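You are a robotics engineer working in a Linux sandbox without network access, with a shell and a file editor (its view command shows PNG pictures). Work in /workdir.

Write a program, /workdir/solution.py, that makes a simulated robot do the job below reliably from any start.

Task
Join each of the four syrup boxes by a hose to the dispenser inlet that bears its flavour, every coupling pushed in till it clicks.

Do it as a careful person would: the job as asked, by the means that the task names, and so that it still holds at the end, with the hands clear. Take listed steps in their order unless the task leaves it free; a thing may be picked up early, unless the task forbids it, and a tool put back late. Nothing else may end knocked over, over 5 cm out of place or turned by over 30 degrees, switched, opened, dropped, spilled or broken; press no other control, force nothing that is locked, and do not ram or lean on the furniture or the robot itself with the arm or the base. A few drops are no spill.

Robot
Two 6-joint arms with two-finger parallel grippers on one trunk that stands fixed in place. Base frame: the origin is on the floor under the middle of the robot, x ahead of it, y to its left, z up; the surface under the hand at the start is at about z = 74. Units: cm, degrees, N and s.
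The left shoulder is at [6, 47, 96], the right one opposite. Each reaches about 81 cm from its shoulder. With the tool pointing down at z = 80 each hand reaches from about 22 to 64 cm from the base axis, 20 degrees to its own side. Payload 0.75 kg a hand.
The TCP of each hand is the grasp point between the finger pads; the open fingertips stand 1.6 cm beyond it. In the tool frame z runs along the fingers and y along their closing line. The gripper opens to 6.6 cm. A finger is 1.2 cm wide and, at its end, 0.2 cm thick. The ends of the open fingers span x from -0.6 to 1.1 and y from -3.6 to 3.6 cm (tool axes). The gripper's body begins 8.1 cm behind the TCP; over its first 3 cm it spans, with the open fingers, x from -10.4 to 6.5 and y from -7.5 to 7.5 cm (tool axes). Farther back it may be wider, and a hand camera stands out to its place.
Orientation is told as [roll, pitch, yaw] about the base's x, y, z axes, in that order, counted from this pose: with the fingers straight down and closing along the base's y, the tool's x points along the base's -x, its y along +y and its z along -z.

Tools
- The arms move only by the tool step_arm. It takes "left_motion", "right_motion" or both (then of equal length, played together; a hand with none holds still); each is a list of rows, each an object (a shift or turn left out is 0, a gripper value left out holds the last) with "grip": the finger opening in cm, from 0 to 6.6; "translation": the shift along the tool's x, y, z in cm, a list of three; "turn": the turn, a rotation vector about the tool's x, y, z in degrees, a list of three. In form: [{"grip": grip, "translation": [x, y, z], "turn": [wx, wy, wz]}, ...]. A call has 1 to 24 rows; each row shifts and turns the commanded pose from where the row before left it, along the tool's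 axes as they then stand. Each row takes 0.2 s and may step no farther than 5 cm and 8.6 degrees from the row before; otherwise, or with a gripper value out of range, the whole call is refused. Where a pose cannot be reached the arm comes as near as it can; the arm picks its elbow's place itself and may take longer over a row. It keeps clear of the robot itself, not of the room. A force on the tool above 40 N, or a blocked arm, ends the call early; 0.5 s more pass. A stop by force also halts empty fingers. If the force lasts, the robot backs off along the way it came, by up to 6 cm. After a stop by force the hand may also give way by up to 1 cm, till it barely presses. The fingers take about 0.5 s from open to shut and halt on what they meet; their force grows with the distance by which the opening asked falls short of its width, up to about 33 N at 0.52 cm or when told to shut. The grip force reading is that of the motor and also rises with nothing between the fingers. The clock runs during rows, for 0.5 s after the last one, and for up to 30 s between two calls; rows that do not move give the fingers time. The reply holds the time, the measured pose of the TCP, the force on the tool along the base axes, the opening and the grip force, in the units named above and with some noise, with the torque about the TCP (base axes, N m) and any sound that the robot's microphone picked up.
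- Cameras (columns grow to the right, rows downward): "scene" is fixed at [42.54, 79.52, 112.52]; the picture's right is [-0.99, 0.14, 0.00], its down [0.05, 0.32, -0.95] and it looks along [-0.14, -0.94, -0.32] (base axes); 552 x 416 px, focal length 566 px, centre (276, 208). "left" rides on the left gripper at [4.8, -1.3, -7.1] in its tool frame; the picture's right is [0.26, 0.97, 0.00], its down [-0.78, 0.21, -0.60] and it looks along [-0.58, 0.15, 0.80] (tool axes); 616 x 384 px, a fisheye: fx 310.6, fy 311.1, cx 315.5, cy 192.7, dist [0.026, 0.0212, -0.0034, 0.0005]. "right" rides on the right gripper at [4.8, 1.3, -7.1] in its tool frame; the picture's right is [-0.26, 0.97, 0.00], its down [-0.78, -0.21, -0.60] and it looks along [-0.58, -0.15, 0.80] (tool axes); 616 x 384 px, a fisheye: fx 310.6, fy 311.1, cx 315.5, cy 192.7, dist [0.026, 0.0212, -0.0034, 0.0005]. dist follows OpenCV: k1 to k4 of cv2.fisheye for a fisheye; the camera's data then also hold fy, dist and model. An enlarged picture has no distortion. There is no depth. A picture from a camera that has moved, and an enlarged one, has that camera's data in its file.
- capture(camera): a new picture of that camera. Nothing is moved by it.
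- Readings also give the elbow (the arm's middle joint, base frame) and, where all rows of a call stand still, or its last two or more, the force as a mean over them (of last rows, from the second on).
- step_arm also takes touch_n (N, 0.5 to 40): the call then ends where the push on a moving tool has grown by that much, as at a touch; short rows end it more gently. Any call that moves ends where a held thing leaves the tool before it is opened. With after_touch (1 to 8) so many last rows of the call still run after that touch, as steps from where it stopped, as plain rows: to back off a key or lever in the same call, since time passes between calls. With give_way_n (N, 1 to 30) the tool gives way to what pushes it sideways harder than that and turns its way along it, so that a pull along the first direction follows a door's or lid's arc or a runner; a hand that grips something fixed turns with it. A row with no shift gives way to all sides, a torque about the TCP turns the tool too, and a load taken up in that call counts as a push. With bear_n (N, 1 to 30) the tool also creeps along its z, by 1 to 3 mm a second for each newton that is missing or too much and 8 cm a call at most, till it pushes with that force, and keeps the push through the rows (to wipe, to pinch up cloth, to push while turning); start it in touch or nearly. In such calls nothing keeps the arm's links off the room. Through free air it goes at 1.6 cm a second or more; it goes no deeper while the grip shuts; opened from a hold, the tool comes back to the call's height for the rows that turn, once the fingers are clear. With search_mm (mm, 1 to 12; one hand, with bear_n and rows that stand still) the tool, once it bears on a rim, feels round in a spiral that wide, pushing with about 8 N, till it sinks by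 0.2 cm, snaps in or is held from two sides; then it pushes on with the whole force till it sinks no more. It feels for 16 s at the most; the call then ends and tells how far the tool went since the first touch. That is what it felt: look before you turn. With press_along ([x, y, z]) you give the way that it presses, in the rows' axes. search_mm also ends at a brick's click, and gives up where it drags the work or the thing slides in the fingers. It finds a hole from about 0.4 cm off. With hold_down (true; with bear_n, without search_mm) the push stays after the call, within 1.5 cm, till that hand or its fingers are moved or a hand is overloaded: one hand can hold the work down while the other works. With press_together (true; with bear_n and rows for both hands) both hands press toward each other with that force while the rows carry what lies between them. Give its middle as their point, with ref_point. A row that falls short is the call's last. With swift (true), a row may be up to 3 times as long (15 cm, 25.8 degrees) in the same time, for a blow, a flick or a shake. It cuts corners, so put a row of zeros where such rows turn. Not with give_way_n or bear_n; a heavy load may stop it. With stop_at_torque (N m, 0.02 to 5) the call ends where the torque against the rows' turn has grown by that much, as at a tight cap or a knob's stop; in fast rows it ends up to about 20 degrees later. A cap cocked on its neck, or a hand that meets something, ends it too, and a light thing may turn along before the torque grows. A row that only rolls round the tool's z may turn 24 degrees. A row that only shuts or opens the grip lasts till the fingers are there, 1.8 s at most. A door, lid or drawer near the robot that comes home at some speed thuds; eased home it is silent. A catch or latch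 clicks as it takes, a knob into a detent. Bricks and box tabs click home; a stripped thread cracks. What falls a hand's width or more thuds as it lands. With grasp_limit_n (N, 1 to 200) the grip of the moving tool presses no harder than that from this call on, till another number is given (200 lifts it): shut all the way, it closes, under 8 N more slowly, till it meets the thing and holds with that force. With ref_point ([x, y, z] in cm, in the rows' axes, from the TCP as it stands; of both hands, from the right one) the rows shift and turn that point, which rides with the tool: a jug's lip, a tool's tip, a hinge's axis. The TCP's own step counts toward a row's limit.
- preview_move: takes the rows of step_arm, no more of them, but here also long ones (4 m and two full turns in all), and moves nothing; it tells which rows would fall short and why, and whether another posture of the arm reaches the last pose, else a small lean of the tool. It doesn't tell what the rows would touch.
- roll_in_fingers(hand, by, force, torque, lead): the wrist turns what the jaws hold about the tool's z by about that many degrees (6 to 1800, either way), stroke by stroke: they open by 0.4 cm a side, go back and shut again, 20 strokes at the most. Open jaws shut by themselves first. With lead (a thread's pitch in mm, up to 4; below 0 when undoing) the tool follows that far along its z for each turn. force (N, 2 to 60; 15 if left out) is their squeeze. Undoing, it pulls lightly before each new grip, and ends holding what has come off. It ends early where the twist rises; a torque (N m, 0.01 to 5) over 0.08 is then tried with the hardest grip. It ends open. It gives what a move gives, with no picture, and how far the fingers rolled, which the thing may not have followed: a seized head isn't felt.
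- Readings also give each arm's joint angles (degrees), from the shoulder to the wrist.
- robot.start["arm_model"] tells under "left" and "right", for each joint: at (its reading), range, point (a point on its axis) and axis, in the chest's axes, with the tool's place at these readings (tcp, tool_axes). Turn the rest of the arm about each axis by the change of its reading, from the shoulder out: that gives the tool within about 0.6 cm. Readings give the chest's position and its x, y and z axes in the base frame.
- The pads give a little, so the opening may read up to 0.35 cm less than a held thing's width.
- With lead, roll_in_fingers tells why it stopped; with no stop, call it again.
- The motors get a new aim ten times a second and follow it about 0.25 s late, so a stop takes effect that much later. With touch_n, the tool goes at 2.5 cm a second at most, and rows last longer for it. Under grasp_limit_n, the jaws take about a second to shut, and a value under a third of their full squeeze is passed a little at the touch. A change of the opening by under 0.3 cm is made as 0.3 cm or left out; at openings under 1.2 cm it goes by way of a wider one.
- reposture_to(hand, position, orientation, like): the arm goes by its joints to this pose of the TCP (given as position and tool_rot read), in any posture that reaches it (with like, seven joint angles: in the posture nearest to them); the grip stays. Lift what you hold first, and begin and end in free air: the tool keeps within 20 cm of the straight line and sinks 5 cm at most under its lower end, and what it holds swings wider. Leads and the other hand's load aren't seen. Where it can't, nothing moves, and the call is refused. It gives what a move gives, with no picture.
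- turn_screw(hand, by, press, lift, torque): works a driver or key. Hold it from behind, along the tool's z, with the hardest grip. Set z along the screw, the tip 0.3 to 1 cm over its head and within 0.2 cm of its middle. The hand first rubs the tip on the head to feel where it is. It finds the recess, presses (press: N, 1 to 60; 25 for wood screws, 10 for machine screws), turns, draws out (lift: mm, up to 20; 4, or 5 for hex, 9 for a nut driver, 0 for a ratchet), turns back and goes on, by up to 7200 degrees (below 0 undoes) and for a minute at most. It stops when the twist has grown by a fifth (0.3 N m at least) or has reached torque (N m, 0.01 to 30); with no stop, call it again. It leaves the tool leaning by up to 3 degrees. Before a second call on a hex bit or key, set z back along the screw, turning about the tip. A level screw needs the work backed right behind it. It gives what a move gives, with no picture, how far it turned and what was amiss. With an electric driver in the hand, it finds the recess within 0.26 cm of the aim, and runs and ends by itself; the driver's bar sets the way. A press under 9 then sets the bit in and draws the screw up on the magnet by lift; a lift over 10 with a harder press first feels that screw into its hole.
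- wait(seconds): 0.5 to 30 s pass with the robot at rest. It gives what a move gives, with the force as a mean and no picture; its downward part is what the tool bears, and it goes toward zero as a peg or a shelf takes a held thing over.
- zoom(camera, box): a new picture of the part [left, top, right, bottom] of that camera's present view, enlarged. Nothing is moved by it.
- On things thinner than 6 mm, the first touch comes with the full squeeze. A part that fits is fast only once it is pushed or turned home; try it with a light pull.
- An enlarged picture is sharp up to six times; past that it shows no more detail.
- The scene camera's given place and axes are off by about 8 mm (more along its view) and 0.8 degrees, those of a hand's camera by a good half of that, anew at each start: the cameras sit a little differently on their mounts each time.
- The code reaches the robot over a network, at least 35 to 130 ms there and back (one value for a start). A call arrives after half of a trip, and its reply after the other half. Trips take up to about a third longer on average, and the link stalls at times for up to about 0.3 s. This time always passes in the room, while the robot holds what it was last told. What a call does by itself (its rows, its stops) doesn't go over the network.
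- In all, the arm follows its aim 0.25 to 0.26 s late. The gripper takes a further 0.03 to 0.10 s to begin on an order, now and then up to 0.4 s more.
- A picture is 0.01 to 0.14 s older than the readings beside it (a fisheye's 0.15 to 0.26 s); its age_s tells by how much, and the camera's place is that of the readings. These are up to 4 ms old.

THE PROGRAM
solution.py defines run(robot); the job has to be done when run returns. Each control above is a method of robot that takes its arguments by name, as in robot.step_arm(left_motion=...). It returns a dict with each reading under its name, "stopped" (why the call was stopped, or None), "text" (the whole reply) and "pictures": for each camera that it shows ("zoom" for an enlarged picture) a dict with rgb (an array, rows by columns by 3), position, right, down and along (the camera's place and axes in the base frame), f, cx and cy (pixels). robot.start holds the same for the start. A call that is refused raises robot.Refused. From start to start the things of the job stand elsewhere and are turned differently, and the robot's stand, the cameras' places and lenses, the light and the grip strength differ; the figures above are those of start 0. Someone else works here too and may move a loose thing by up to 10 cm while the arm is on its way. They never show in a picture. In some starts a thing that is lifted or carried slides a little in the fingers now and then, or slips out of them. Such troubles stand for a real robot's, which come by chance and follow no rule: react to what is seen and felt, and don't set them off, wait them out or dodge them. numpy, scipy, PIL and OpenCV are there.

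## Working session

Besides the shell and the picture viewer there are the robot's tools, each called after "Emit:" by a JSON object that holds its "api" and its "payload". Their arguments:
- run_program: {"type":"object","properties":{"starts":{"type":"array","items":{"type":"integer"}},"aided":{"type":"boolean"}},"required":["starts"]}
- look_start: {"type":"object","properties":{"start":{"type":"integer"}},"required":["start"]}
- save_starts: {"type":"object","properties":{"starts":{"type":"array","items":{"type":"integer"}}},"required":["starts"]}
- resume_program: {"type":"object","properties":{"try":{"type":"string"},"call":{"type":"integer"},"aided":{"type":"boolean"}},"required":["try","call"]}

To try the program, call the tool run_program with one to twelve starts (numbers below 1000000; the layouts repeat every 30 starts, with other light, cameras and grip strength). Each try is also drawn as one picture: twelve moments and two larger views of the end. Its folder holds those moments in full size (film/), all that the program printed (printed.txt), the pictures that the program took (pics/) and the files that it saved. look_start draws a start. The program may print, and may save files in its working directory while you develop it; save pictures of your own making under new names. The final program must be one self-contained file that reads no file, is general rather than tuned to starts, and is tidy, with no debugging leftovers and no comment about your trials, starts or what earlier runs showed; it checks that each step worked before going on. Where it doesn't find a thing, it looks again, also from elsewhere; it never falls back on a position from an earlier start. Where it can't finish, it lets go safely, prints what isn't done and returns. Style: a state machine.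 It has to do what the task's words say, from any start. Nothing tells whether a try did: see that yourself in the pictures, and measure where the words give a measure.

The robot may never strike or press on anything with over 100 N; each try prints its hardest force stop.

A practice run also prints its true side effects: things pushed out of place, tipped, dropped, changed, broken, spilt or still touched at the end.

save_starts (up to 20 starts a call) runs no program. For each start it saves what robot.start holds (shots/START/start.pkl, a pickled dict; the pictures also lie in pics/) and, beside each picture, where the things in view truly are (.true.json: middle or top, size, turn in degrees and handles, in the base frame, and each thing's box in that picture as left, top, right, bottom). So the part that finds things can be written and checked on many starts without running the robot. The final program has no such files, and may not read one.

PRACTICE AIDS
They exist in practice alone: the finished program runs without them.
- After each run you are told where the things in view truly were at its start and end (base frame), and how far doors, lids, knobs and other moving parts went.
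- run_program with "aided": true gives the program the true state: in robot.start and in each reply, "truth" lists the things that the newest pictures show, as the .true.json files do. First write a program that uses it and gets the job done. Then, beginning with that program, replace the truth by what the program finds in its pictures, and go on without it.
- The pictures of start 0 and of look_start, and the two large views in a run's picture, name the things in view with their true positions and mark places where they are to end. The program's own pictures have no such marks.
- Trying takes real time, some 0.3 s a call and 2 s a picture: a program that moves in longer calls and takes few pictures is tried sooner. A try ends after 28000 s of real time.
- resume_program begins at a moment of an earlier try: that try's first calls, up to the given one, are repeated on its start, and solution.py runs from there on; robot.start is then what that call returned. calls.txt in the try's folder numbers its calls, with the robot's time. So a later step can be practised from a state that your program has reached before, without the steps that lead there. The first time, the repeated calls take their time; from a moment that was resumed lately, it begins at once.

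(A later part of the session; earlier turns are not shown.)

```bash
cd /workdir; cat dev/parts/a_head.py dev/parts/b_vision.py dev/parts/c_arm.py
```

```text
"""Joins each syrup box by a hose to the dispenser inlet of its flavour.

Units are cm, N and radians; places are in the base frame unless a name says otherwise.
"""
import itertools
from dataclasses import dataclass
from functools import cached_property
from typing import NamedTuple

import cv2
import numpy as np
from scipy import ndimage
from scipy.spatial.distance import cdist
from scipy.spatial.transform import Rotation

TABLE = 74.0
SOCKET_HEIGHT = TABLE + 4.2
CARRY_HEIGHT = TABLE + 15
X, Y, UP = np.eye(3)
LEVEL = X + Y


class Setback(Exception):
    """A step did not work; the job goes on from a new look at the table."""


# ------------------------------------------------------------------ geometry

def unit(v):
    return v / np.linalg.norm(v, axis=-1, keepdims=True)


def turn(rotation_vector):
    return Rotation.from_rotvec(rotation_vector).as_matrix()


def turn_vector(matrix):
    return Rotation.from_matrix(matrix).as_rotvec()


def turn_between(a, b):
    """The smallest rotation that takes the direction a to b."""
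    normal = np.cross(a, b)
    sine = np.linalg.norm(normal) + 1e-12
    return turn(normal / sine * np.arctan2(sine, a @ b))


def heading(angle):
    return np.array([np.cos(angle), np.sin(angle), 0.0])


def axes_along(axis):
    """Rows: the axis, the level direction to its left, and the one above both."""
    x, y, z = axis
    level = np.hypot(x, y) + 1e-12
    return np.array([axis, [-y / level, x / level, 0], [-z * x / level, -z * y / level, level]])


def grid(*ranges):
    return np.stack(np.meshgrid(*ranges, indexing='ij'), -1).reshape(-1, len(ranges))


class Pose(NamedTuple):
    """A place of the TCP; the columns of `axes` are the tool's axes."""
    position: np.ndarray
    axes: np.ndarray

    def shifted(self, by):
        return Pose(self.position + by, self.axes)

    def raised_to(self, height):
        return self.shifted(max(0, height - self.position[2]) * UP)

    def turned(self, rotation, pivot):
        return Pose(pivot + rotation @ (self.position - pivot), rotation @ self.axes)

    def to_base(self, points):
        return self.position + points @ self.axes.T

    def to_tool(self, points):
        return (points - self.position) @ self.axes


class Line(NamedTuple):
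    """A round part: its front end, and the axis from there into the part."""
    origin: np.ndarray
    axis: np.ndarray

    def at(self, distance):
        return self.origin + distance * self.axis

    def shifted(self, by):
        return Line(self.origin + by, self.axis)

    def to_base(self, pose):
        return Line(pose.to_base(self.origin), pose.axes @ self.axis)

    def to_tool(self, pose):
        return Line(pose.to_tool(self.origin), self.axis @ pose.axes)


def divided(start, goal, step):
    """The straight way between two poses, in equal steps of at most so many cm and 1.8 times as many degrees."""
    shift, spin = goal.position - start.position, turn_vector(start.axes.T @ goal.axes)
    count = int(max(np.linalg.norm(shift) / step, np.linalg.norm(spin) / np.radians(1.8 * step))) + 1
    return [Pose(start.position + share * shift, start.axes @ turn(share * spin)) for share in np.arange(1, count + 1) / count]


HAND_DOWN = np.diag([-1.0, 1.0, -1.0])


def hand_axes(forward, tilt, roll=0.0):
    """Tool axes for a hand that faces `forward`, leans back by `tilt` and to its right by `roll` degrees."""
    lean = turn(np.radians(roll) * X) @ turn(-np.radians(tilt) * Y)
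    return axes_along(forward).T @ lean @ HAND_DOWN


# ------------------------------------------------------------------ pictures and outline fitting

class Picture:
    """An image with the model of the camera that took it."""

    def __init__(self, data):
        self.rgb = data['rgb']
        self.size = np.array(self.rgb.shape[1::-1])
        self.eye = np.array(data['position'], float)
        self.axes = np.array([data['right'], data['down'], data['along']], float)
        self.focal = np.array([data['f'], data.get('fy', data['f'])])
        self.centre = np.array([data['cx'], data['cy']])
        self.fisheye = data['dist'] if data.get('model') == 'fisheye' else None
        self.log = np.log(cv2.GaussianBlur(self.rgb.astype('f4'), (0, 0), 0.8) + 15)
        self.clear = np.pad(np.ones(self.size[::-1] - 8, bool), 4)

    def project(self, points):
        local = (points - self.eye) @ self.axes.T
        sideways, ahead = local[..., :2], local[..., 2:]
        if self.fisheye is None:
            return self.centre + self.focal * sideways / np.maximum(ahead, 1e-3)
        radius = np.linalg.norm(sideways, axis=-1, keepdims=True) + 1e-9
        angle = np.arctan2(radius, ahead)
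        bent = angle * np.polyval([*self.fisheye[::-1], 1], angle ** 2)
        return self.centre + self.focal * sideways * bent / radius

    def ray(self, pixels):
        sideways = (np.asarray(pixels) - self.centre) / self.focal
        bent = np.linalg.norm(sideways, axis=-1, keepdims=True) + 1e-9
        angle = np.arctan(bent)
        for _ in range(0 if self.fisheye is None else 6):
            angle = bent / np.polyval([*self.fisheye[::-1], 1], angle ** 2)
        return np.concatenate([sideways / bent * np.sin(angle), np.cos(angle)], -1) @ self.axes

    def point(self, pixels, height):
        """Where the rays of these pixels come down to a height."""
        rays = self.ray(pixels)
        return self.eye + rays * (self.eye[2] - height) / np.maximum(-rays[..., 2:], 0.05)

    def shows(self, pixels):
        column, row = np.moveaxis(np.clip(pixels, 0, self.size - 1).astype(int), -1, 0)
        return self.clear[row, column]

    def leave_out(self, fingers, pose):
        """Marks the pixels that show the fingers."""
        pixels = np.indices(self.size).T + 0.5
        self.clear &= ~fingers.hide(pose.to_tool(self.eye), self.ray(pixels) @ pose.axes)

    def heighten_colours(self):
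        """Lets edges between grey and coloured things count for more than those of mere shading."""
        self.log += 1.5 * (self.log - self.log.mean(2, keepdims=True))

    def pixels_per_cm(self, point):
        return np.linalg.norm(self.project(point + 0.1 * self.axes[0]) - self.project(point)) * 10


def sample(image, pixels):
    """Values of an image at a two-dimensional array of places."""
    return cv2.remap(image, (pixels - 0.5).astype('f4'), None, cv2.INTER_LINEAR, borderMode=cv2.BORDER_REPLICATE)


@dataclass
class Lathe:
    """A turned shape, given by pairs (distance from its front end, radius)."""
    middle: float
    profile: list
    rims: list
    flanks: list

    def hides(self, line, eye, points):
        """Which of the points lie behind this shape as seen from the eye."""
        steps = np.r_[0.03, np.arange(0.06, 7, 0.07)][:, None]
        local = (points[:, None] + steps * unit(eye - points)[:, None] - line.origin) @ axes_along(line.axis).T
        lengths, radii = np.array(self.profile).T
        radius = np.interp(local[..., 0], lengths + 1e-6 * np.arange(len(lengths)), radii, left=0, right=0)
        return (np.hypot(local[..., 1], local[..., 2]) < radius - 0.004).any(1)

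    def outline(self, line, eye):
        """Points of the visible edges, and the edges' directions there."""
        frame = axes_along(line.axis)
        seen_from = frame @ (eye - line.origin)
        facing = np.arctan2(seen_from[2], seen_from[1])
        rows = []
        around = facing + (np.arange(40) + 0.5) * np.pi / 20
        for length, radius in self.rims:
            rows += [(length, radius * np.cos(a), radius * np.sin(a), 0, -np.sin(a), np.cos(a)) for a in around]
        for first, last, radius in self.flanks:
            half = np.arccos(min(1, radius / np.hypot(*seen_from[1:])))
            for a, length in itertools.product((facing - half, facing + half), np.arange(first, last, 0.12)):
                rows.append((length, radius * np.cos(a), radius * np.sin(a), 1, 0, 0))
        rows = np.array(rows)
        points, tangents = line.origin + rows[:, :3] @ frame, rows[:, 3:] @ frame
        visible = ~self.hides(line, eye, points)
        return points[visible], tangents[visible]


SOCKET = Lathe(middle=1.1,
               profile=[(0, 1.15), (0.1, 1.25), (1.8, 1.25), (1.8, 1.49), (2.2, 1.49)],
               rims=[(0, 0.52), (0, 1.15), (0.1, 1.25), (1.8, 1.25), (1.8, 1.49), (2.2, 1.49)],
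               flanks=[(0.2, 1.8, 1.25)])
COUPLING = Lathe(middle=3.1,
                 profile=[(0, 0.29), (0.12, 0.385), (1.48, 0.385), (1.48, 0.8), (1.58, 0.9), (4.59, 0.9), (4.69, 0.8),
                          (4.69, 0.6), (5.7, 0.53), (5.7, 0.4), (6.7, 0.4)],
                 rims=[(0.12, 0.385), (1.58, 0.9), (4.59, 0.9), (4.69, 0.8), (5.7, 0.53)],
                 flanks=[(1.64, 2.05, 0.9), (2.2, 4.1, 0.92), (4.2, 4.59, 0.9)])
SOCKET_LENGTH = 2.2
STEM_LENGTH = 1.48
COUPLING_LENGTH = 5.7


class Fingers:
    """The two fingers as the hand's camera sees them, in the tool's axes."""
    # One finger, shut: its knuckle, down its rear edge, across its tip and up its front edge.
    CORNERS = np.array([(1.8, 6, -2.7), (1.8, 2.05, -2.7), (1.45, 1.53, -1.47), (0.8, 0.18, 1.66),
                        (0.63, 0.02, 1.67), (-0.19, 0.02, 1.67), (-1.25, 0.31, -1.44)])
    middle = 0.0

    def __init__(self, opening):
        self.corners = {side: (self.CORNERS + opening / 2 * Y) * [1, side, 1] for side in (1, -1)}

    def outline(self, line, eye):
        edges = [(corners[i], corners[i + 1]) for corners in self.corners.values() for i in (2, 4, 5)]
        rows = [(a + along * unit(b - a), unit(b - a)) for a, b in edges
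                for along in np.arange(0.1, np.linalg.norm(b - a) - 0.05, 0.12)]
        return line.origin + np.array(rows)[:, 0], np.array(rows)[:, 1]

    def hide(self, eye, rays):
        hidden = False
        for side, corners in self.corners.items():
            normals = -side * unit(np.cross(corners[:-1] - eye, corners[1:] - eye))
            knuckle, _, rear, _, tip, front = np.moveaxis(rays @ normals.T > -0.012, -1, 0)
            hidden = hidden | (knuckle | rear) & tip & front
        return hidden


# The share of an outline that has to meet edges for a fit to count.
LEAST_SHARE = 0.5


def edge_normals(picture, points, tangents):
    pixels = picture.project(points)
    along = unit(picture.project(points + 0.01 * tangents) - pixels)
    return pixels, np.c_[-along[:, 1], along[:, 0]]


def likely_lines(picture, shape, guess, shifts, axes, blur):
    """The shifted and turned guesses whose outlines agree best with the picture's edges, the best first."""
    middle = guess.at(shape.middle)
    sigma = blur * picture.pixels_per_cm(middle)
    smooth = cv2.GaussianBlur(picture.log, (0, 0), max(0.5, sigma / 3))
    dx, dy = (cv2.Sobel(smooth, -1, *order, scale=sigma / 8) for order in ((1, 0), (0, 1)))
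    tensor = np.dstack([(dx * dx - dy * dy).sum(2), 2 * (dx * dy).sum(2), (dx * dx + dy * dy).sum(2)])
    tensor = cv2.GaussianBlur(tensor[..., :2] / (tensor[..., 2:] + 0.015) * picture.clear[..., None], (0, 0), sigma)
    tensor -= cv2.GaussianBlur(tensor, (0, 0), 3 * sigma)
    found = []
    for axis in axes:
        line = Line(middle - shape.middle * axis, axis)
        points, tangents = (part[::2] for part in shape.outline(line, picture.eye))
        nx, ny = edge_normals(picture, points, tangents)[1].T
        pixels = picture.project(points + shifts[:, None])
        scores = sample(tensor, pixels).reshape(len(shifts), -1) @ np.c_[nx * nx - ny * ny, 2 * nx * ny].ravel() / len(points)
        best = []
        for i in np.argsort(-scores)[:100]:
            if len(best) < 3 and all(np.linalg.norm(shifts[i] - shifts[j]) > 8 * blur for j in best):
                best.append(i)
        found += [(scores[i], line.shifted(shifts[i])) for i in best]
    return [line for _, line in sorted(found, key=lambda item: -item[0])]


def nearest_edges(picture, pixels, normals, reach):
    """For each pixel the offset of the clearest edge nearby along its normal, and whether there is one."""
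    offsets = np.arange(-reach - 2, reach + 2.1, 0.5)
    across = pixels[:, None] + normals[:, None] * offsets[:, None]
    along = normals[:, None, ::-1] * [2, -2]
    values = sum(sample(picture.log, across + side * along) for side in (-1, 0, 1)) / 3
    slope, offsets = np.linalg.norm(values[:, 4:] - values[:, :-4], axis=2), offsets[3:-3]
    before, here, after = slope[:, :-2], slope[:, 1:-1], slope[:, 2:]
    merit = ((here > before) & (here >= after)) * np.minimum(here, 0.3) * np.exp(-(offsets / reach) ** 2)
    best = np.arange(len(pixels)), merit.argmax(1)
    fraction = 0.25 * (after - before)[best] / np.maximum((2 * here - before - after)[best], 1e-6)
    return offsets[best[1]] + fraction, (merit[best] > 0) & (here[best] > 0.05)


def refine(picture, shape, line, fixed_axis=False, covered=None):
    """Fits the shape's outline to the edges; returns its line and the share of the outline that met one."""
    scale = picture.pixels_per_cm(line.at(1))
    damping = np.diag([2, 2, 2] + [1e9 if fixed_axis else 50] * 2)
    share = 0.0
    for reach in np.maximum(np.array([0.14, 0.1, 0.07, 0.05, 0.035, 0.025, 0.025]) * scale, 2):
        points, tangents = shape.outline(line, picture.eye)
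        usable = picture.shows(picture.project(points))
        if covered is not None:
            usable &= ~covered(points)
        if usable.sum() < 0.35 * len(points):
            return line, 0.0
        points = points[usable]
        pixels, normals = edge_normals(picture, points, tangents[usable])
        offsets, present = nearest_edges(picture, pixels, normals, reach)
        pivots = axes_along(line.axis)[1:]
        moves = [*np.eye(3), *(np.cross(pivot, points - line.origin) for pivot in pivots)]
        slopes = np.array([((picture.project(points + 1e-3 * move) - pixels) * normals).sum(1) for move in moves]) * 1e3
        change = np.zeros(5)
        for _ in range(6):
            misses = offsets - change @ slopes
            weighted = slopes * present / (1 + (misses / max(reach / 4, 0.6)) ** 2)
            change = np.linalg.solve(weighted @ slopes.T + damping, weighted @ offsets)
        line = Line(line.origin + change[:3], turn(change[3:] @ pivots) @ line.axis)
        share = np.mean(present & (np.abs(misses) < 1))
    return line, share


def locate(picture, shape, guess, shifts, axes, blur=0.07, **options):
    """The best fit of the shape among the shifts and axes around the guess, and its share of met edges."""
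    best = guess, 0.0
    for count, start in enumerate(likely_lines(picture, shape, guess, shifts, axes, blur)[:12]):
        best = max(best, refine(picture, shape, start, **options), key=lambda fit: fit[1])
        if count >= 2 and best[1] > 0.75:
            break
    # A fit that is only half good has often taken one rim for the next, or a groove for the flank.
    sight = unit(best[0].at(shape.middle) - picture.eye)
    for along, deeper in [(0.15, 0), (-0.15, 0), (0, -0.7), (0, 0.7), (0.3, 0), (-0.3, 0), (0, -1.4), (0, 1.4),
                          (0.6, 0), (-0.6, 0), (0.15, -0.7), (-0.15, -0.7), (0.15, 0), (-0.15, 0)]:
        if 0.35 < best[1] < 0.75:
            axis = guess.axis if deeper else best[0].axis
            start = Line(best[0].at(shape.middle) + (along - shape.middle) * axis + deeper * sight, axis)
            best = max(best, refine(picture, shape, start, **options), key=lambda fit: fit[1])
    return best


def shifts_in_view(picture, point, sideways, deep):
    """Shifts of a point: finely across the line of sight, coarsely along it."""
    across = np.arange(-sideways, sideways + 1e-6, 0.1)
    return grid(np.arange(-deep, deep + 1e-6, 0.5), across, across) @ axes_along(unit(point - picture.eye))


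def axes_near(axis, yaws=(0,), pitches=(0,)):
    _, left, up = axes_along(axis)
    return [turn(np.radians(yaw * up + pitch * left)) @ axis for yaw in yaws for pitch in pitches]


# ------------------------------------------------------------------ sockets

# Colours as log(red / green), log(blue / green).
FLAVOURS = {'lemon': (0.17, -1.5), 'grape': (0.3, 0.85), 'mint': (-0.9, -0.4), 'peach': (0.65, -0.8)}


def colour_likeness(picture, flavour):
    colour = np.array(FLAVOURS[flavour], 'f4')
    chroma = (picture.log[..., ::2] - picture.log[..., 1:2]) / (colour @ colour)
    return np.clip(chroma @ colour - 1.5 * np.abs(chroma @ (colour[::-1] * [1, -1])), 0, 1).astype('f4') * picture.clear


def colour_spots(picture, flavour, pixels_per_cm, least):
    """The pixels of the socket-sized spots of a flavour's colour, the clearest first."""
    likeness = colour_likeness(picture, flavour)
    inner, outer = (cv2.GaussianBlur(likeness, (0, 0), width * pixels_per_cm) for width in (0.8, 1.6))
    contrast = inner - outer
    peaks = np.argwhere((contrast > least) & (contrast == ndimage.maximum_filter(contrast, int(3 * pixels_per_cm))))
    return [peak[::-1] + 0.5 for peak in sorted(peaks, key=lambda peak: -contrast[tuple(peak)])]


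def fit_socket(picture, flavour, middle, axis, yaws, deep):
    """The socket of this flavour whose middle lies near the given one, or None."""
    level = unit(axis * LEVEL)
    line, share = locate(picture, SOCKET, Line(middle - SOCKET.middle * level, level),
                         shifts_in_view(picture, middle, 1.5, deep), axes_near(level, yaws, (-4, 4)))
    note('  fit', line, share)
    face = line.origin + 0.85 * np.array([heading(a) for a in np.arange(0, 6.2, 0.3)])[:, [2, 0, 1]] @ axes_along(line.axis)
    coloured = np.median(sample(colour_likeness(picture, flavour), picture.project(face[None]))) > 0.2
    return line if coloured and share > LEAST_SHARE else None

# ------------------------------------------------------------------ the arms

# The hand's housing, its rail, the motor with the wrist, and the camera: from and to along each of the tool's axes.
HAND_BODY = np.concatenate([grid(*(np.linspace(low, high, int((high - low) / 2.5) + 2) for low, high in part)) for part in (
    [(-10.4, -5), (-2.4, 2.4), (-14, -9.3)], [(-3, 3), (-7.5, 7.5), (-10.5, -7.6)],
    [(-3.3, 3), (-3, 3), (-28, -10)], [(3.5, 7), (-3.3, 3.3), (-10, -6.5)])])


class Arm:
    """One arm: its kinematics, its newest readings and the pose that it is told to keep."""
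    JOINTS = [0, 1, 3, 4, 5, 6]
    STIFFNESS = np.array([75, 230, 250, 55, 90, 17]) * 100.0
    REACH = 58.5
    LEAST_WRIST_BEND = np.radians(14)
    TRUNK_FRONT, TRUNK_TOP = 16.8, 90

    def __init__(self, robot, name):
        self.robot, self.name = robot, name
        self.side = 1 if name == 'left' else -1
        model = robot.start['arm_model'][name]
        chest = Pose(np.array(robot.start['chest position']), np.array(robot.start['chest axes']).T)
        self.home_angles = np.radians(model['at'])[self.JOINTS]
        self.limits = np.radians(model['range'])[self.JOINTS]
        self.pivots = chest.to_base(np.array(model['point'])[self.JOINTS])
        self.hinges = unit(np.array(model['axis'])[self.JOINTS] @ chest.axes.T)
        self.home = Pose(chest.to_base(np.array(model['tcp'])), chest.axes @ np.array(model['tool_axes']).T)
        self.shoulder = self.pivots[1]
        self.wrist = self.home.to_tool(self.pivots[4])
        self.clicks = 0
        self.read(robot.start)
        self.aim = self.pose
        self.camera = self.pose.to_tool(np.array(robot.start['pictures'][name]['position']))
        self.camera_error, self.calibrated = np.zeros(3), False

    def read(self, reply):
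        self.reply = reply
        self.clicks += 'snap' in reply['text']
        rotation = Rotation.from_euler('xyz', reply[self.name + '_tool_rot'], degrees=True).as_matrix()
        self.pose = Pose(np.array(reply[self.name + '_position']), rotation @ HAND_DOWN)
        self.angles = np.radians(reply[self.name + '_joint angles'])[self.JOINTS]
        self.opening, self.squeeze = reply[self.name + '_opening'], reply[self.name + '_grasp_force']
        self.force = np.array(reply[self.name + '_force'])

    def forward(self, angles):
        """The tool's pose and the Jacobian at these joint angles."""
        rotation, shift, hinges, pivots = np.eye(3), np.zeros(3), [], []
        steps = turn(self.hinges * (angles - self.home_angles)[:, None])
        for hinge, pivot, step in zip(self.hinges, self.pivots, steps):
            hinges.append(rotation @ hinge)
            pivots.append(rotation @ pivot + shift)
            rotation = rotation @ step
            shift = pivots[-1] - rotation @ pivot
        pose = Pose(rotation @ self.home.position + shift, rotation @ self.home.axes)
        return pose, np.c_[np.cross(hinges, pose.position - pivots), hinges].T

    def solve(self, pose):
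        """The joint angles for a pose, with the elbow up and the wrist bent downward."""
        angles = self.home_angles.copy()
        now, wanted = self.pivots[4] - self.shoulder, pose.to_base(self.wrist) - self.shoulder
        angles[0] += self.hinges[0, 2] * (np.arctan2(wanted[1], wanted[0]) - np.arctan2(now[1], now[0]))
        for _ in range(6):
            reached, jacobian = self.forward(angles)
            wrist = reached.to_base(self.wrist)
            slopes = jacobian[:3, :3] + np.cross(jacobian[3:, :3].T, wrist - reached.position).T
            angles[:3] += np.clip(np.linalg.solve(slopes, self.shoulder + wanted - wrist), -0.6, 0.6)
        angles[3:] = 0
        straight, jacobian = self.forward(angles)
        forearm, hinge, fingers = jacobian[3:, 3:].T
        frame = np.array([forearm, hinge, np.cross(forearm, hinge)])
        rest = frame @ pose.axes @ straight.axes.T @ frame.T
        angles[3:] = Rotation.from_matrix(rest).as_euler('XYX') * [1, 1, np.sign(forearm @ fingers)]
        return angles

    def stretch(self, pose):
        return np.linalg.norm(pose.to_base(self.wrist) - self.shoulder)

    def reaches(self, pose, spare=0.0):
        x, _, z = pose.to_base(HAND_BODY).T
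        blocked = (x < self.TRUNK_FRONT + 0.4 * spare) & (z < self.TRUNK_TOP) | (z < TABLE + 1.5)
        if blocked.any() or not 22 < self.stretch(pose) < self.REACH - spare:
            return False
        angles = self.solve(pose)
        margins = 0.1 + spare * np.array([0, 0, 0, 0, 0, 0.15])
        within = (angles > self.limits[:, 0] + margins) & (angles < self.limits[:, 1] - margins)
        return within.all() and angles[4] > self.LEAST_WRIST_BEND + np.radians(3 * spare)

    def route(self, start, goal):
        """Poses along a smooth motion of the joints that does not sag below the straight way."""
        first, last = self.solve(start), self.solve(goal)
        count = int(np.degrees(np.abs(last - first).max()) / 4) + 1
        poses = []
        for share in np.arange(1, count) / count:
            height = start.position[2] + share * (goal.position[2] - start.position[2])
            poses.append(self.forward(first + share * (last - first))[0].raised_to(height))
        return poses + [goal]

    def follow(self, poses, step=4.5, grip=None, **options):
        """Goes straight from pose to pose. Any stop but an awaited touch is a setback."""
        aims = [self.aim]
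        for goal in poses:
            aims += divided(aims[-1], goal, step)
        rows = [{'translation': list(a.to_tool(b.position)), 'turn': list(np.degrees(turn_vector(a.axes.T @ b.axes)))}
                for a, b in zip(aims, aims[1:])]
        rows.append({})
        if grip is not None:
            rows[0]['grip'] = grip
        for first in range(0, len(rows), 24):
            self.read(self.robot.step_arm(**{self.name + '_motion': rows[first:first + 24]}, **options))
            if 'lies on the row' in self.reply['text']:
                way = unit(aims[-1].position - aims[0].position)
                self.aim = aims[0].shifted((self.pose.position - aims[0].position) @ way * way)
                return
            if self.reply['stopped'] or 'out of reach' in self.reply['text']:
                note('STOP', self.name, self.reply['stopped'], self.pose.position, aims[-1].position)
                self.aim = self.pose
                raise Setback(self.reply['stopped'] or 'a pose is out of reach')
        self.aim = aims[-1]

    def travel(self, goal, **options):
        self.follow(self.route(self.aim, goal), **options)

    def correct(self, goal, **options):
        """Moves the aim by what the readings lack of the goal, which makes up for friction and sag."""
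        aim = Pose(self.aim.position + goal.position - self.pose.position, goal.axes @ self.pose.axes.T @ self.aim.axes)
        self.follow([aim], step=1.5, **options)

    def renew_aim(self):
        """Tells the robot the aim outright, since rows only add to an aim that stops may have changed."""
        angles = Rotation.from_matrix(self.aim.axes @ HAND_DOWN).as_euler('xyz', degrees=True)
        self.read(self.robot.reposture_to(hand=self.name, position=list(self.aim.position), orientation=list(angles),
                                          like=self.reply[self.name + '_joint angles']))

    def grip(self, opening, **options):
        self.follow([], grip=opening, **options)

    def lag(self):
        """By how much friction and load keep each joint from its aim."""
        return self.solve(self.aim) - self.solve(self.pose)

    def pressing(self, pose, lag, force, point):
        """The aim at which the soft joints, held at this pose and lagging so, exert this force through this point."""
        angles = self.solve(pose)
        torques = self.forward(angles)[1].T @ np.r_[force, np.cross(point - pose.position, force)]
        return self.forward(angles + lag + torques / self.STIFFNESS)[0]

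    def calibrate_camera(self):
        """Learns from a picture of the open fingers where the camera really sits on the hand."""
        picture = Picture(self.robot.capture(camera=self.name)['pictures'][self.name])
        picture.eye, picture.axes = self.pose.to_tool(picture.eye), picture.axes @ self.pose.axes
        shifts = grid(*[np.arange(-1.8, 1.81, 0.15)] * 3)
        line, share = locate(picture, Fingers(self.opening), Line(np.zeros(3), X), shifts, [X], 0.12, fixed_axis=True)
        if share > 0.6:
            self.camera, self.camera_error, self.calibrated = picture.eye - line.origin, line.origin, True
        note('  camera', self.name, line.origin, share)

    def develop(self, data):
        picture = Picture(data)
        picture.eye -= self.pose.axes @ self.camera_error
        picture.leave_out(Fingers(self.opening), self.pose)
        return picture

    def picture(self):
        return self.develop(self.robot.capture(camera=self.name)['pictures'][self.name])

    def close_up(self, overview, point, radius):
        """An enlarged picture of the surroundings of a point in the overview."""
        half = np.clip(radius * overview.pixels_per_cm(point), 52, 150)
        centre = np.clip(overview.project(point), half, overview.size - half)
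        box = [int(value) for value in (*(centre - half), *(centre + half))]
        return self.develop(self.robot.zoom(camera=self.name, box=box)['pictures']['zoom'])
```

```bash
cd /workdir; cat dev/parts/d_map.py
```

```text
# ------------------------------------------------------------------ a map of the hoses

def join_views(pictures):
    """Turns pictures taken from one spot so that each agrees with the one before."""
    finder, matcher = cv2.SIFT_create(contrastThreshold=0.02), cv2.BFMatcher(crossCheck=True)
    features = [finder.detectAndCompute(picture.rgb, picture.clear.astype('u1')) for picture in pictures]
    for i in range(1, len(pictures)):
        (known_points, known), (new_points, new) = features[i - 1], features[i]
        if min(len(known_points), len(new_points)) < 10:
            continue
        pairs = np.array([(known_points[match.queryIdx].pt, new_points[match.trainIdx].pt)
                          for match in matcher.match(known, new)]) + 0.5
        wanted = unit(pictures[i - 1].point(pairs[:, 0], TABLE + 2) - pictures[i].eye)
        seen = pictures[i].ray(pairs[:, 1])
        correction, over_table = np.eye(3), wanted[:, 0] > -0.1
        for tolerance in np.radians([7, 3, 1.5, 0.7, 0.35]):
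            agree = over_table & (np.linalg.norm(seen @ correction.T - wanted, axis=1) < tolerance)
            if agree.sum() >= 6:
                correction = Rotation.align_vectors(wanted[agree], seen[agree])[0].as_matrix()
        pictures[i].axes = pictures[i].axes @ correction.T


def disc(diameter):
    return cv2.getStructuringElement(cv2.MORPH_ELLIPSE, (int(diameter) | 1,) * 2)


class Map:
    """A level plane as the pictures show it, between two corners; columns run along x and rows along y."""
    CELL = 0.2

    def __init__(self, pictures, low, high, height):
        self.low, self.height = np.array(low[:2]), height
        size = ((np.array(high[:2]) - self.low) / self.CELL).astype(int)
        self.points = self.point(np.indices(size).T + 0.5)
        total, weights = 0, 1e-9
        for picture in pictures:
            pixels = picture.project(self.points)
            weight = sample(cv2.distanceTransform(picture.clear.astype('u1'), cv2.DIST_L2, 3), pixels) ** 4
            total, weights = total + weight[..., None] * sample(picture.rgb, pixels), weights + weight
        self.clear = weights > 0.5
        nearest = ndimage.distance_transform_edt(~self.clear, return_distances=False, return_indices=True)
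        self.log = np.log(total / weights[..., None] + 15).astype('f4')[tuple(nearest)]

    def point(self, cells):
        return np.concatenate([self.low + self.CELL * cells, np.full(cells[..., :1].shape, self.height)], -1)

    def value(self, image, points):
        cells = (points[..., :2] - self.low) / self.CELL
        return sample(image, cells.reshape(-1, cells.shape[-2], 2)).reshape(points.shape[:-1] + image.shape[2:])


def front_direction(area, flavour, socket):
    """The axis of a socket, from the level edges of the coloured label above it."""
    likeness = cv2.GaussianBlur(colour_likeness(area, flavour), (0, 0), 1.5)
    dy, dx = np.gradient(likeness)
    near = (np.abs(area.points - socket - [8, 0, 0]) < [5.5, 12, 1]).all(2)
    slants = np.degrees(np.arctan(dy[near] / (dx[near] + 1e-9)))
    votes, edges = np.histogram(slants, 71, (-35.5, 35.5), weights=np.hypot(dx, dy)[near] ** 2)
    return heading(np.radians(edges[ndimage.gaussian_filter1d(votes, 2).argmax()] + 0.5))


def front_spots(area):
    """The coloured spots on a map at the sockets' height that have no other, such as a label's, in front of them."""
    spots = [(flavour, area.point(spot)) for flavour in FLAVOURS for spot in colour_spots(area, flavour, 1 / area.CELL, 0.11)]
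    return [(flavour, point) for flavour, point in spots
            if not any(point[0] - other[0] > max(2, 0.6 * abs(point[1] - other[1])) for _, other in spots)]


def find_sockets(area):
    """The spouts of the boxes and the inlets that the map shows, by flavour and kind."""
    spots, sockets = front_spots(area), {}
    for flavour, point in spots:
        in_row = any(name != flavour and 3.5 < np.linalg.norm(other - point) < 7 for name, other in spots)
        sockets.setdefault((flavour, 'inlet' if in_row else 'box'), point)
    row = sorted((point for (_, kind), point in sockets.items() if kind == 'inlet'), key=lambda point: point[1])
    if len(row) < 3:
        raise Setback('the inlets are not in sight')
    for (flavour, kind), point in sockets.items():
        axis = front_direction(area, flavour, point) if kind == 'box' else unit(np.cross(row[-1] - row[0], UP))
        sockets[flavour, kind] = Line(point - SOCKET.middle * axis, axis)
    return sockets


def track_sockets(area, known):
    """The known sockets where the map shows them, and the keys of those it does show; the others shift with the rest."""
    spots = front_spots(area)
    shifts = {key: [point - line.at(SOCKET.middle) for flavour, point in spots if flavour == key[0]] for key, line in known.items()}
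    small = [shift for options in shifts.values() for shift in options if np.linalg.norm(shift) < 7]
    if len(small) < 2:
        raise Setback('the sockets are not in sight')
    common = np.median(small, 0)
    sockets, seen = {}, set()
    for key, line in known.items():
        # A box may have been moved aside; a spot that lies farther back is its label.
        near = [shift for shift in shifts[key] if np.linalg.norm(shift - common) < (12 if key[1] == 'box' else 2.5)
                and (shift - common)[0] < 3]
        sockets[key] = line.shifted(min(near, key=lambda shift: shift[0] + 0.3 * np.linalg.norm(shift - common), default=common))
        seen.update([key] if near else [])
    return sockets, seen


class Hose(NamedTuple):
    """A way that a hose may run, in steps of 1 cm, from one coupling to the other."""
    start: Line
    path: np.ndarray
    end: Line
    cost: float

    def dearer(self, by):
        return self._replace(cost=self.cost + by)


class Front(NamedTuple):
    """The ends of the cheapest ways of one length along a hose, and which ends of the front before they go on from."""
    points: np.ndarray
    angles: np.ndarray
    costs: np.ndarray
    parents: np.ndarray


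def path_through(fronts, index):
    """The way that leads to this end of the last front."""
    path = []
    for front in fronts[::-1]:
        path.append(front.points[index])
        index = front.parents[index]
    return np.array(path[::-1])


class HoseMap(Map):
    """Where the white hoses and their couplings lie."""
    ANGLES = np.radians(np.arange(0, 360, 7.5))
    BENDS = np.radians([-30, -23, -17, -12, -7, -3, 0, 3, 7, 12, 17, 23, 30])
    BEAM = 2500

    def __init__(self, pictures, low, high):
        super().__init__(pictures, low, high, TABLE + 0.7)
        self.eye = pictures[-1].eye
        self.grey = self.log.min(2)
        grey = cv2.GaussianBlur(self.grey, (0, 0), 0.5)
        ground = cv2.morphologyEx(cv2.medianBlur(grey, 5), cv2.MORPH_CLOSE, disc(0.6 / self.CELL))
        lighter = grey - cv2.morphologyEx(ground, cv2.MORPH_OPEN, disc(4.4 / self.CELL))
        contrast = np.maximum(cv2.GaussianBlur(cv2.dilate(lighter, disc(2.6 / self.CELL)), (0, 0), 3), 0.45)
        self.white = np.clip(2 * lighter / contrast - 0.5, 0, 1) * self.clear
        xx, xy, yy = (-6 * ndimage.gaussian_filter(grey, 1.3, order=order) / contrast for order in ((0, 2), (1, 1), (2, 0)))
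        self.ridges = np.dstack([(xx + yy) / 2, (yy - xx) / 2, -xy])
        self.beige = cv2.medianBlur(255 * (self.log[..., 0] - self.log[..., 2] > 0.2).astype('u1'), 25) > 0
        self.room = self.CELL * ndimage.distance_transform_edt(self.clear & (self.white < 0.6)).astype('f4')
        self.taken, self.toll = 0 * self.white, 1.5 * (1 - self.white)

    @cached_property
    def coupling_scores(self):
        return np.array([self.coupling_score(angle) for angle in self.ANGLES])

    def drawn(self, paths, width):
        """An image that is 1 along these paths."""
        cells = [((path[:, :2] - self.low) / self.CELL).astype('i4') for path in paths]
        return cv2.polylines(np.zeros_like(self.white), cells, False, 1, round(width / self.CELL))

    def mark_taken(self, paths):
        """Marks the ways of hoses that are done with, which later traces will shun."""
        self.taken = self.drawn(paths, 1.2)
        self.toll += 0.7 * self.taken

    def image_of(self, point):
        """Where a raised point shows on the map."""
        return self.eye + (point - self.eye) * (self.eye[2] - self.height) / (self.eye[2] - point[2])

    def sector(self, angles):
        return np.round(angles / self.ANGLES[1]).astype(int) % len(self.ANGLES)

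    def coupling_score(self, angle):
        """For each cell, how much it looks like the middle of a coupling whose hose leaves at this angle."""
        offsets = (np.indices((55, 55)).T - 27) * self.CELL
        along, aside = offsets @ heading(angle)[:2], np.abs(offsets @ heading(angle + np.pi / 2)[:2])
        kernel = 0
        for first, last, inner, outer, weight in COUPLING_ZONES:
            zone = np.clip(np.min([along - first, last - along, aside - inner, outer - aside], 0) / self.CELL + 0.5, 0, 1)
            kernel = kernel + weight * zone / zone.sum()
        return cv2.filter2D(self.white, -1, kernel.astype('f4')) - 0.3 - 0.4 * self.beige

    def score(self, coupling):
        """How much the map looks like this coupling."""
        sector = self.sector(np.arctan2(*coupling.axis[1::-1]))
        return self.value(self.coupling_scores[sector], coupling.at(COUPLING.middle)[None, None]).item()

    def share(self, image, stretch):
        """The mean of an image along a straight stretch of hose."""
        cells = stretch.at(COUPLING.middle) + grid(np.linspace(-2, 2, 9), [-0.3, 0, 0.3], [0]) @ axes_along(stretch.axis)
        return self.value(image, cells[None]).mean()

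    def crowding(self, middles, axes):
        """How near to other hoses couplings would lie at these places."""
        bodies = middles[:, None] + np.arange(-3, 4)[:, None] * axes[:, None]
        return (2.5 - np.minimum(self.value(self.room, bodies), 2.5)).mean(1) ** 2

    def couplings(self, least):
        """The couplings with at least this score, the clearest first."""
        best = self.coupling_scores.max(0)
        peaks = [tuple(peak) for peak in np.argwhere((best > least) & (best == cv2.dilate(best, disc(2.6 / self.CELL))))]
        return [lying(self.points[peak], heading(self.ANGLES[self.coupling_scores[(..., *peak)].argmax()]))
                for peak in sorted(peaks, key=lambda peak: -best[peak])]

    def trace(self, coupling, count):
        """A beam search along the white ridges from a coupling's rear: its front after each of so many steps of 1 cm."""
        aside, bend = grid(np.arange(-1.2, 1.3, 0.2), np.radians([-15, 0, 15])).T
        points = self.image_of(coupling.at(COUPLING_LENGTH)) + aside[:, None] * axes_along(coupling.axis)[1]
        angles, costs, fronts, tolls = np.arctan2(*coupling.axis[1::-1]) + bend, aside ** 2, [], self.toll
        # A hose has straight legs and a bend in its middle.
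        for stiffness in np.interp(np.abs(np.arange(count) - HOSE_LENGTH / 2), [BEND_HALF, BEND_HALF + 4], [SOFT, STIFF]):
            if len(fronts) == HOSE_LENGTH // 2:
                # The second leg seldom runs right along the first.
                tolls = tolls + 0.7 * self.drawn([path_through(fronts, 0)[:20]], 0.8)
            angles = angles[:, None] + self.BENDS
            ahead, left = np.cos(angles), np.sin(angles)
            ways = np.dstack([ahead, left, 0 * angles])
            points = points[:, None] + ways
            mean, cosine, sine = np.moveaxis(self.value(self.ridges, points), -1, 0)
            ridge = np.clip(0.5 * mean + 1.5 * (cosine * (ahead ** 2 - left ** 2) + sine * 2 * ahead * left), 0, 1)
            toll = (self.value(tolls, points) + self.value(tolls, points - ways / 2)) / 2
            costs = (costs[:, None] + toll + 0.8 - ridge + stiffness * self.BENDS ** 2).ravel()
            order = np.argsort(costs)[:5 * self.BEAM]
            points, angles = points.reshape(-1, 3)[order], angles.ravel()[order]
            states = np.round(points[:, :2] / 0.3) @ [1e6, 1e3] + self.sector(angles)
            kept = np.sort(np.unique(states, return_index=True)[1])[:self.BEAM]
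            points, angles, costs = points[kept], angles[kept], costs[order[kept]]
            fronts.append(Front(points, angles, costs, order[kept] // len(self.BENDS)))
        return fronts

    def follow(self, coupling, edge):
        """The likely ways of the hose that leaves this coupling; one may hang over the table's edge, one may end unseen."""
        rear = coupling.at(COUPLING_LENGTH)
        length = HOSE_LENGTH + 0.7 * (rear - self.image_of(rear)) @ coupling.axis
        fronts, arrivals, hanging, blind = self.trace(coupling, int(length) + 7), [], [], []
        for count, (points, angles, costs, _) in enumerate(fronts, 1):
            ways = np.c_[np.cos(angles), np.sin(angles), 0 * angles]
            for i in np.flatnonzero((points[:, 0] < edge - 1.5) & (ways[:, 0] < -0.5) & (count < length))[:1]:
                hanging.append((costs[i] + HANGING, count, i, lying(points[i] - (length + 3 - count) * X, X)))
            if count > length - 7:
                middles = points + (COUPLING_LENGTH - COUPLING.middle) * ways
                columns, rows = np.clip((middles[:, :2] - self.low) / self.CELL, 0, np.array(self.white.shape[::-1]) - 1).astype(int).T
                scores = self.coupling_scores[self.sector(angles + np.pi), rows, columns]
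                totals = costs + UNLIKENESS * (1 - np.maximum(scores, 0)) + 0.15 * (count - length) ** 2
                arrivals += [(totals[i], count, i, lying(middles[i], -ways[i])) for i in np.flatnonzero(scores > 0.35)[:150]]
                blind += [(totals[i], count, i, lying(middles[i], -ways[i])) for i in [totals.argmin()]]
        hoses = []
        for total, count, index, end in sorted(arrivals + sorted(hanging)[:1] + sorted(blind)[:1], key=lambda arrival: arrival[0]):
            if len(hoses) < 6 and not any(same_coupling(end, hose.end) for hose in hoses):
                hoses.append(Hose(coupling, path_through(fronts[:count], index), end, total))
        return hoses

    def shade(self, path, i):
        """How dark a hose gets around this point of its path, as it does where another lies on it."""
        offsets = grid([0], np.arange(-0.5, 0.51, 0.1), [0])[:, None] + grid(np.arange(-1.2, 1.21, 0.15), [0], [0])
        return -max(self.value(self.grey, path[i] + offsets @ axes_along(axis)).min(1).max()
                    for axis in axes_near(unit(path[i + 1] - path[i - 1]), (-8, 0, 8)))

    def crossings(self, path, other):
        """The index on either path of each place where they meet, and whether the first may be the lower one there."""
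        gaps = cdist(path[1:-1], other[1:-1])
        meetings = np.argwhere((gaps < 0.9) & (gaps == ndimage.minimum_filter(gaps, 7))) + 1
        return [(i, j, self.shade(path, i) > self.shade(other, j) - 0.04) for i, j in meetings]

    def offset_from(self, earlier, point):
        """How far the surroundings of a point of an earlier map lie off on this one, and how alike they look."""
        reach = 5.6
        around = (np.indices(np.array(self.white.shape[::-1]) + 2 * round(reach / self.CELL)).T + 0.5) - reach / self.CELL
        now, fits = cv2.GaussianBlur(self.white, (0, 0), 2), []
        for angle in np.radians([-8, -4, 0, 4, 8]):
            points = point + (self.point(around) - point) @ turn(angle * UP)
            before = cv2.GaussianBlur(earlier.value(earlier.white, points), (0, 0), 2)
            likeness = np.nan_to_num(cv2.matchTemplate(before, now, cv2.TM_CCOEFF_NORMED, mask=self.clear.astype('f4')))
            offsets = reach - self.CELL * np.indices(likeness.shape[::-1]).T
            likeness -= 0.003 * (offsets ** 2).sum(2)
            fits.append((likeness.max(), *offsets.reshape(-1, 2)[likeness.argmax()]))
        likeness, *offset = max(fits)
        return np.array([*offset, 0]), likeness


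def lying(middle, axis):
    return Line(np.r_[middle[:2], TABLE + 0.9] - COUPLING.middle * axis, axis)


def untraced(coupling):
    """The first stretch of a coupling's hose, taken to be straight."""
    return Hose(coupling, coupling.at(COUPLING_LENGTH + np.arange(6, 0, -1)[:, None]), coupling, UNTRACED)


def same_coupling(a, b):
    along, aside, _ = axes_along(a.axis) @ (a.at(COUPLING.middle) - b.at(COUPLING.middle))
    return abs(along) < 3 and abs(aside) < 1.2 and a.axis @ b.axis > 0.7


HOSE_LENGTH = 54
BEND_HALF, SOFT, STIFF = 7, 4, 30
# What it costs to take for a coupling something wholly unlike one, to do without seeing one, and without a traced way.
UNLIKENESS, HANGING, UNTRACED = 14, 17, 32
# Around a coupling's middle: from, to (toward the hose), inner, outer (to either side), weight of whiteness there.
COUPLING_ZONES = [(-1.3, 1.3, -1, 0.4, 0.3), (-1.3, 1.3, 0.4, 0.8, 0.7), (-1.3, 1.3, 1.25, 1.7, -0.4),
                  (-2.9, -2.1, -1, 1.0, -0.5), (-4.4, -3.4, -1, 0.7, -0.2), (1.9, 3.2, 0.6, 1.0, -0.6), (3, 5, -1, 0.3, 0.3)]
```

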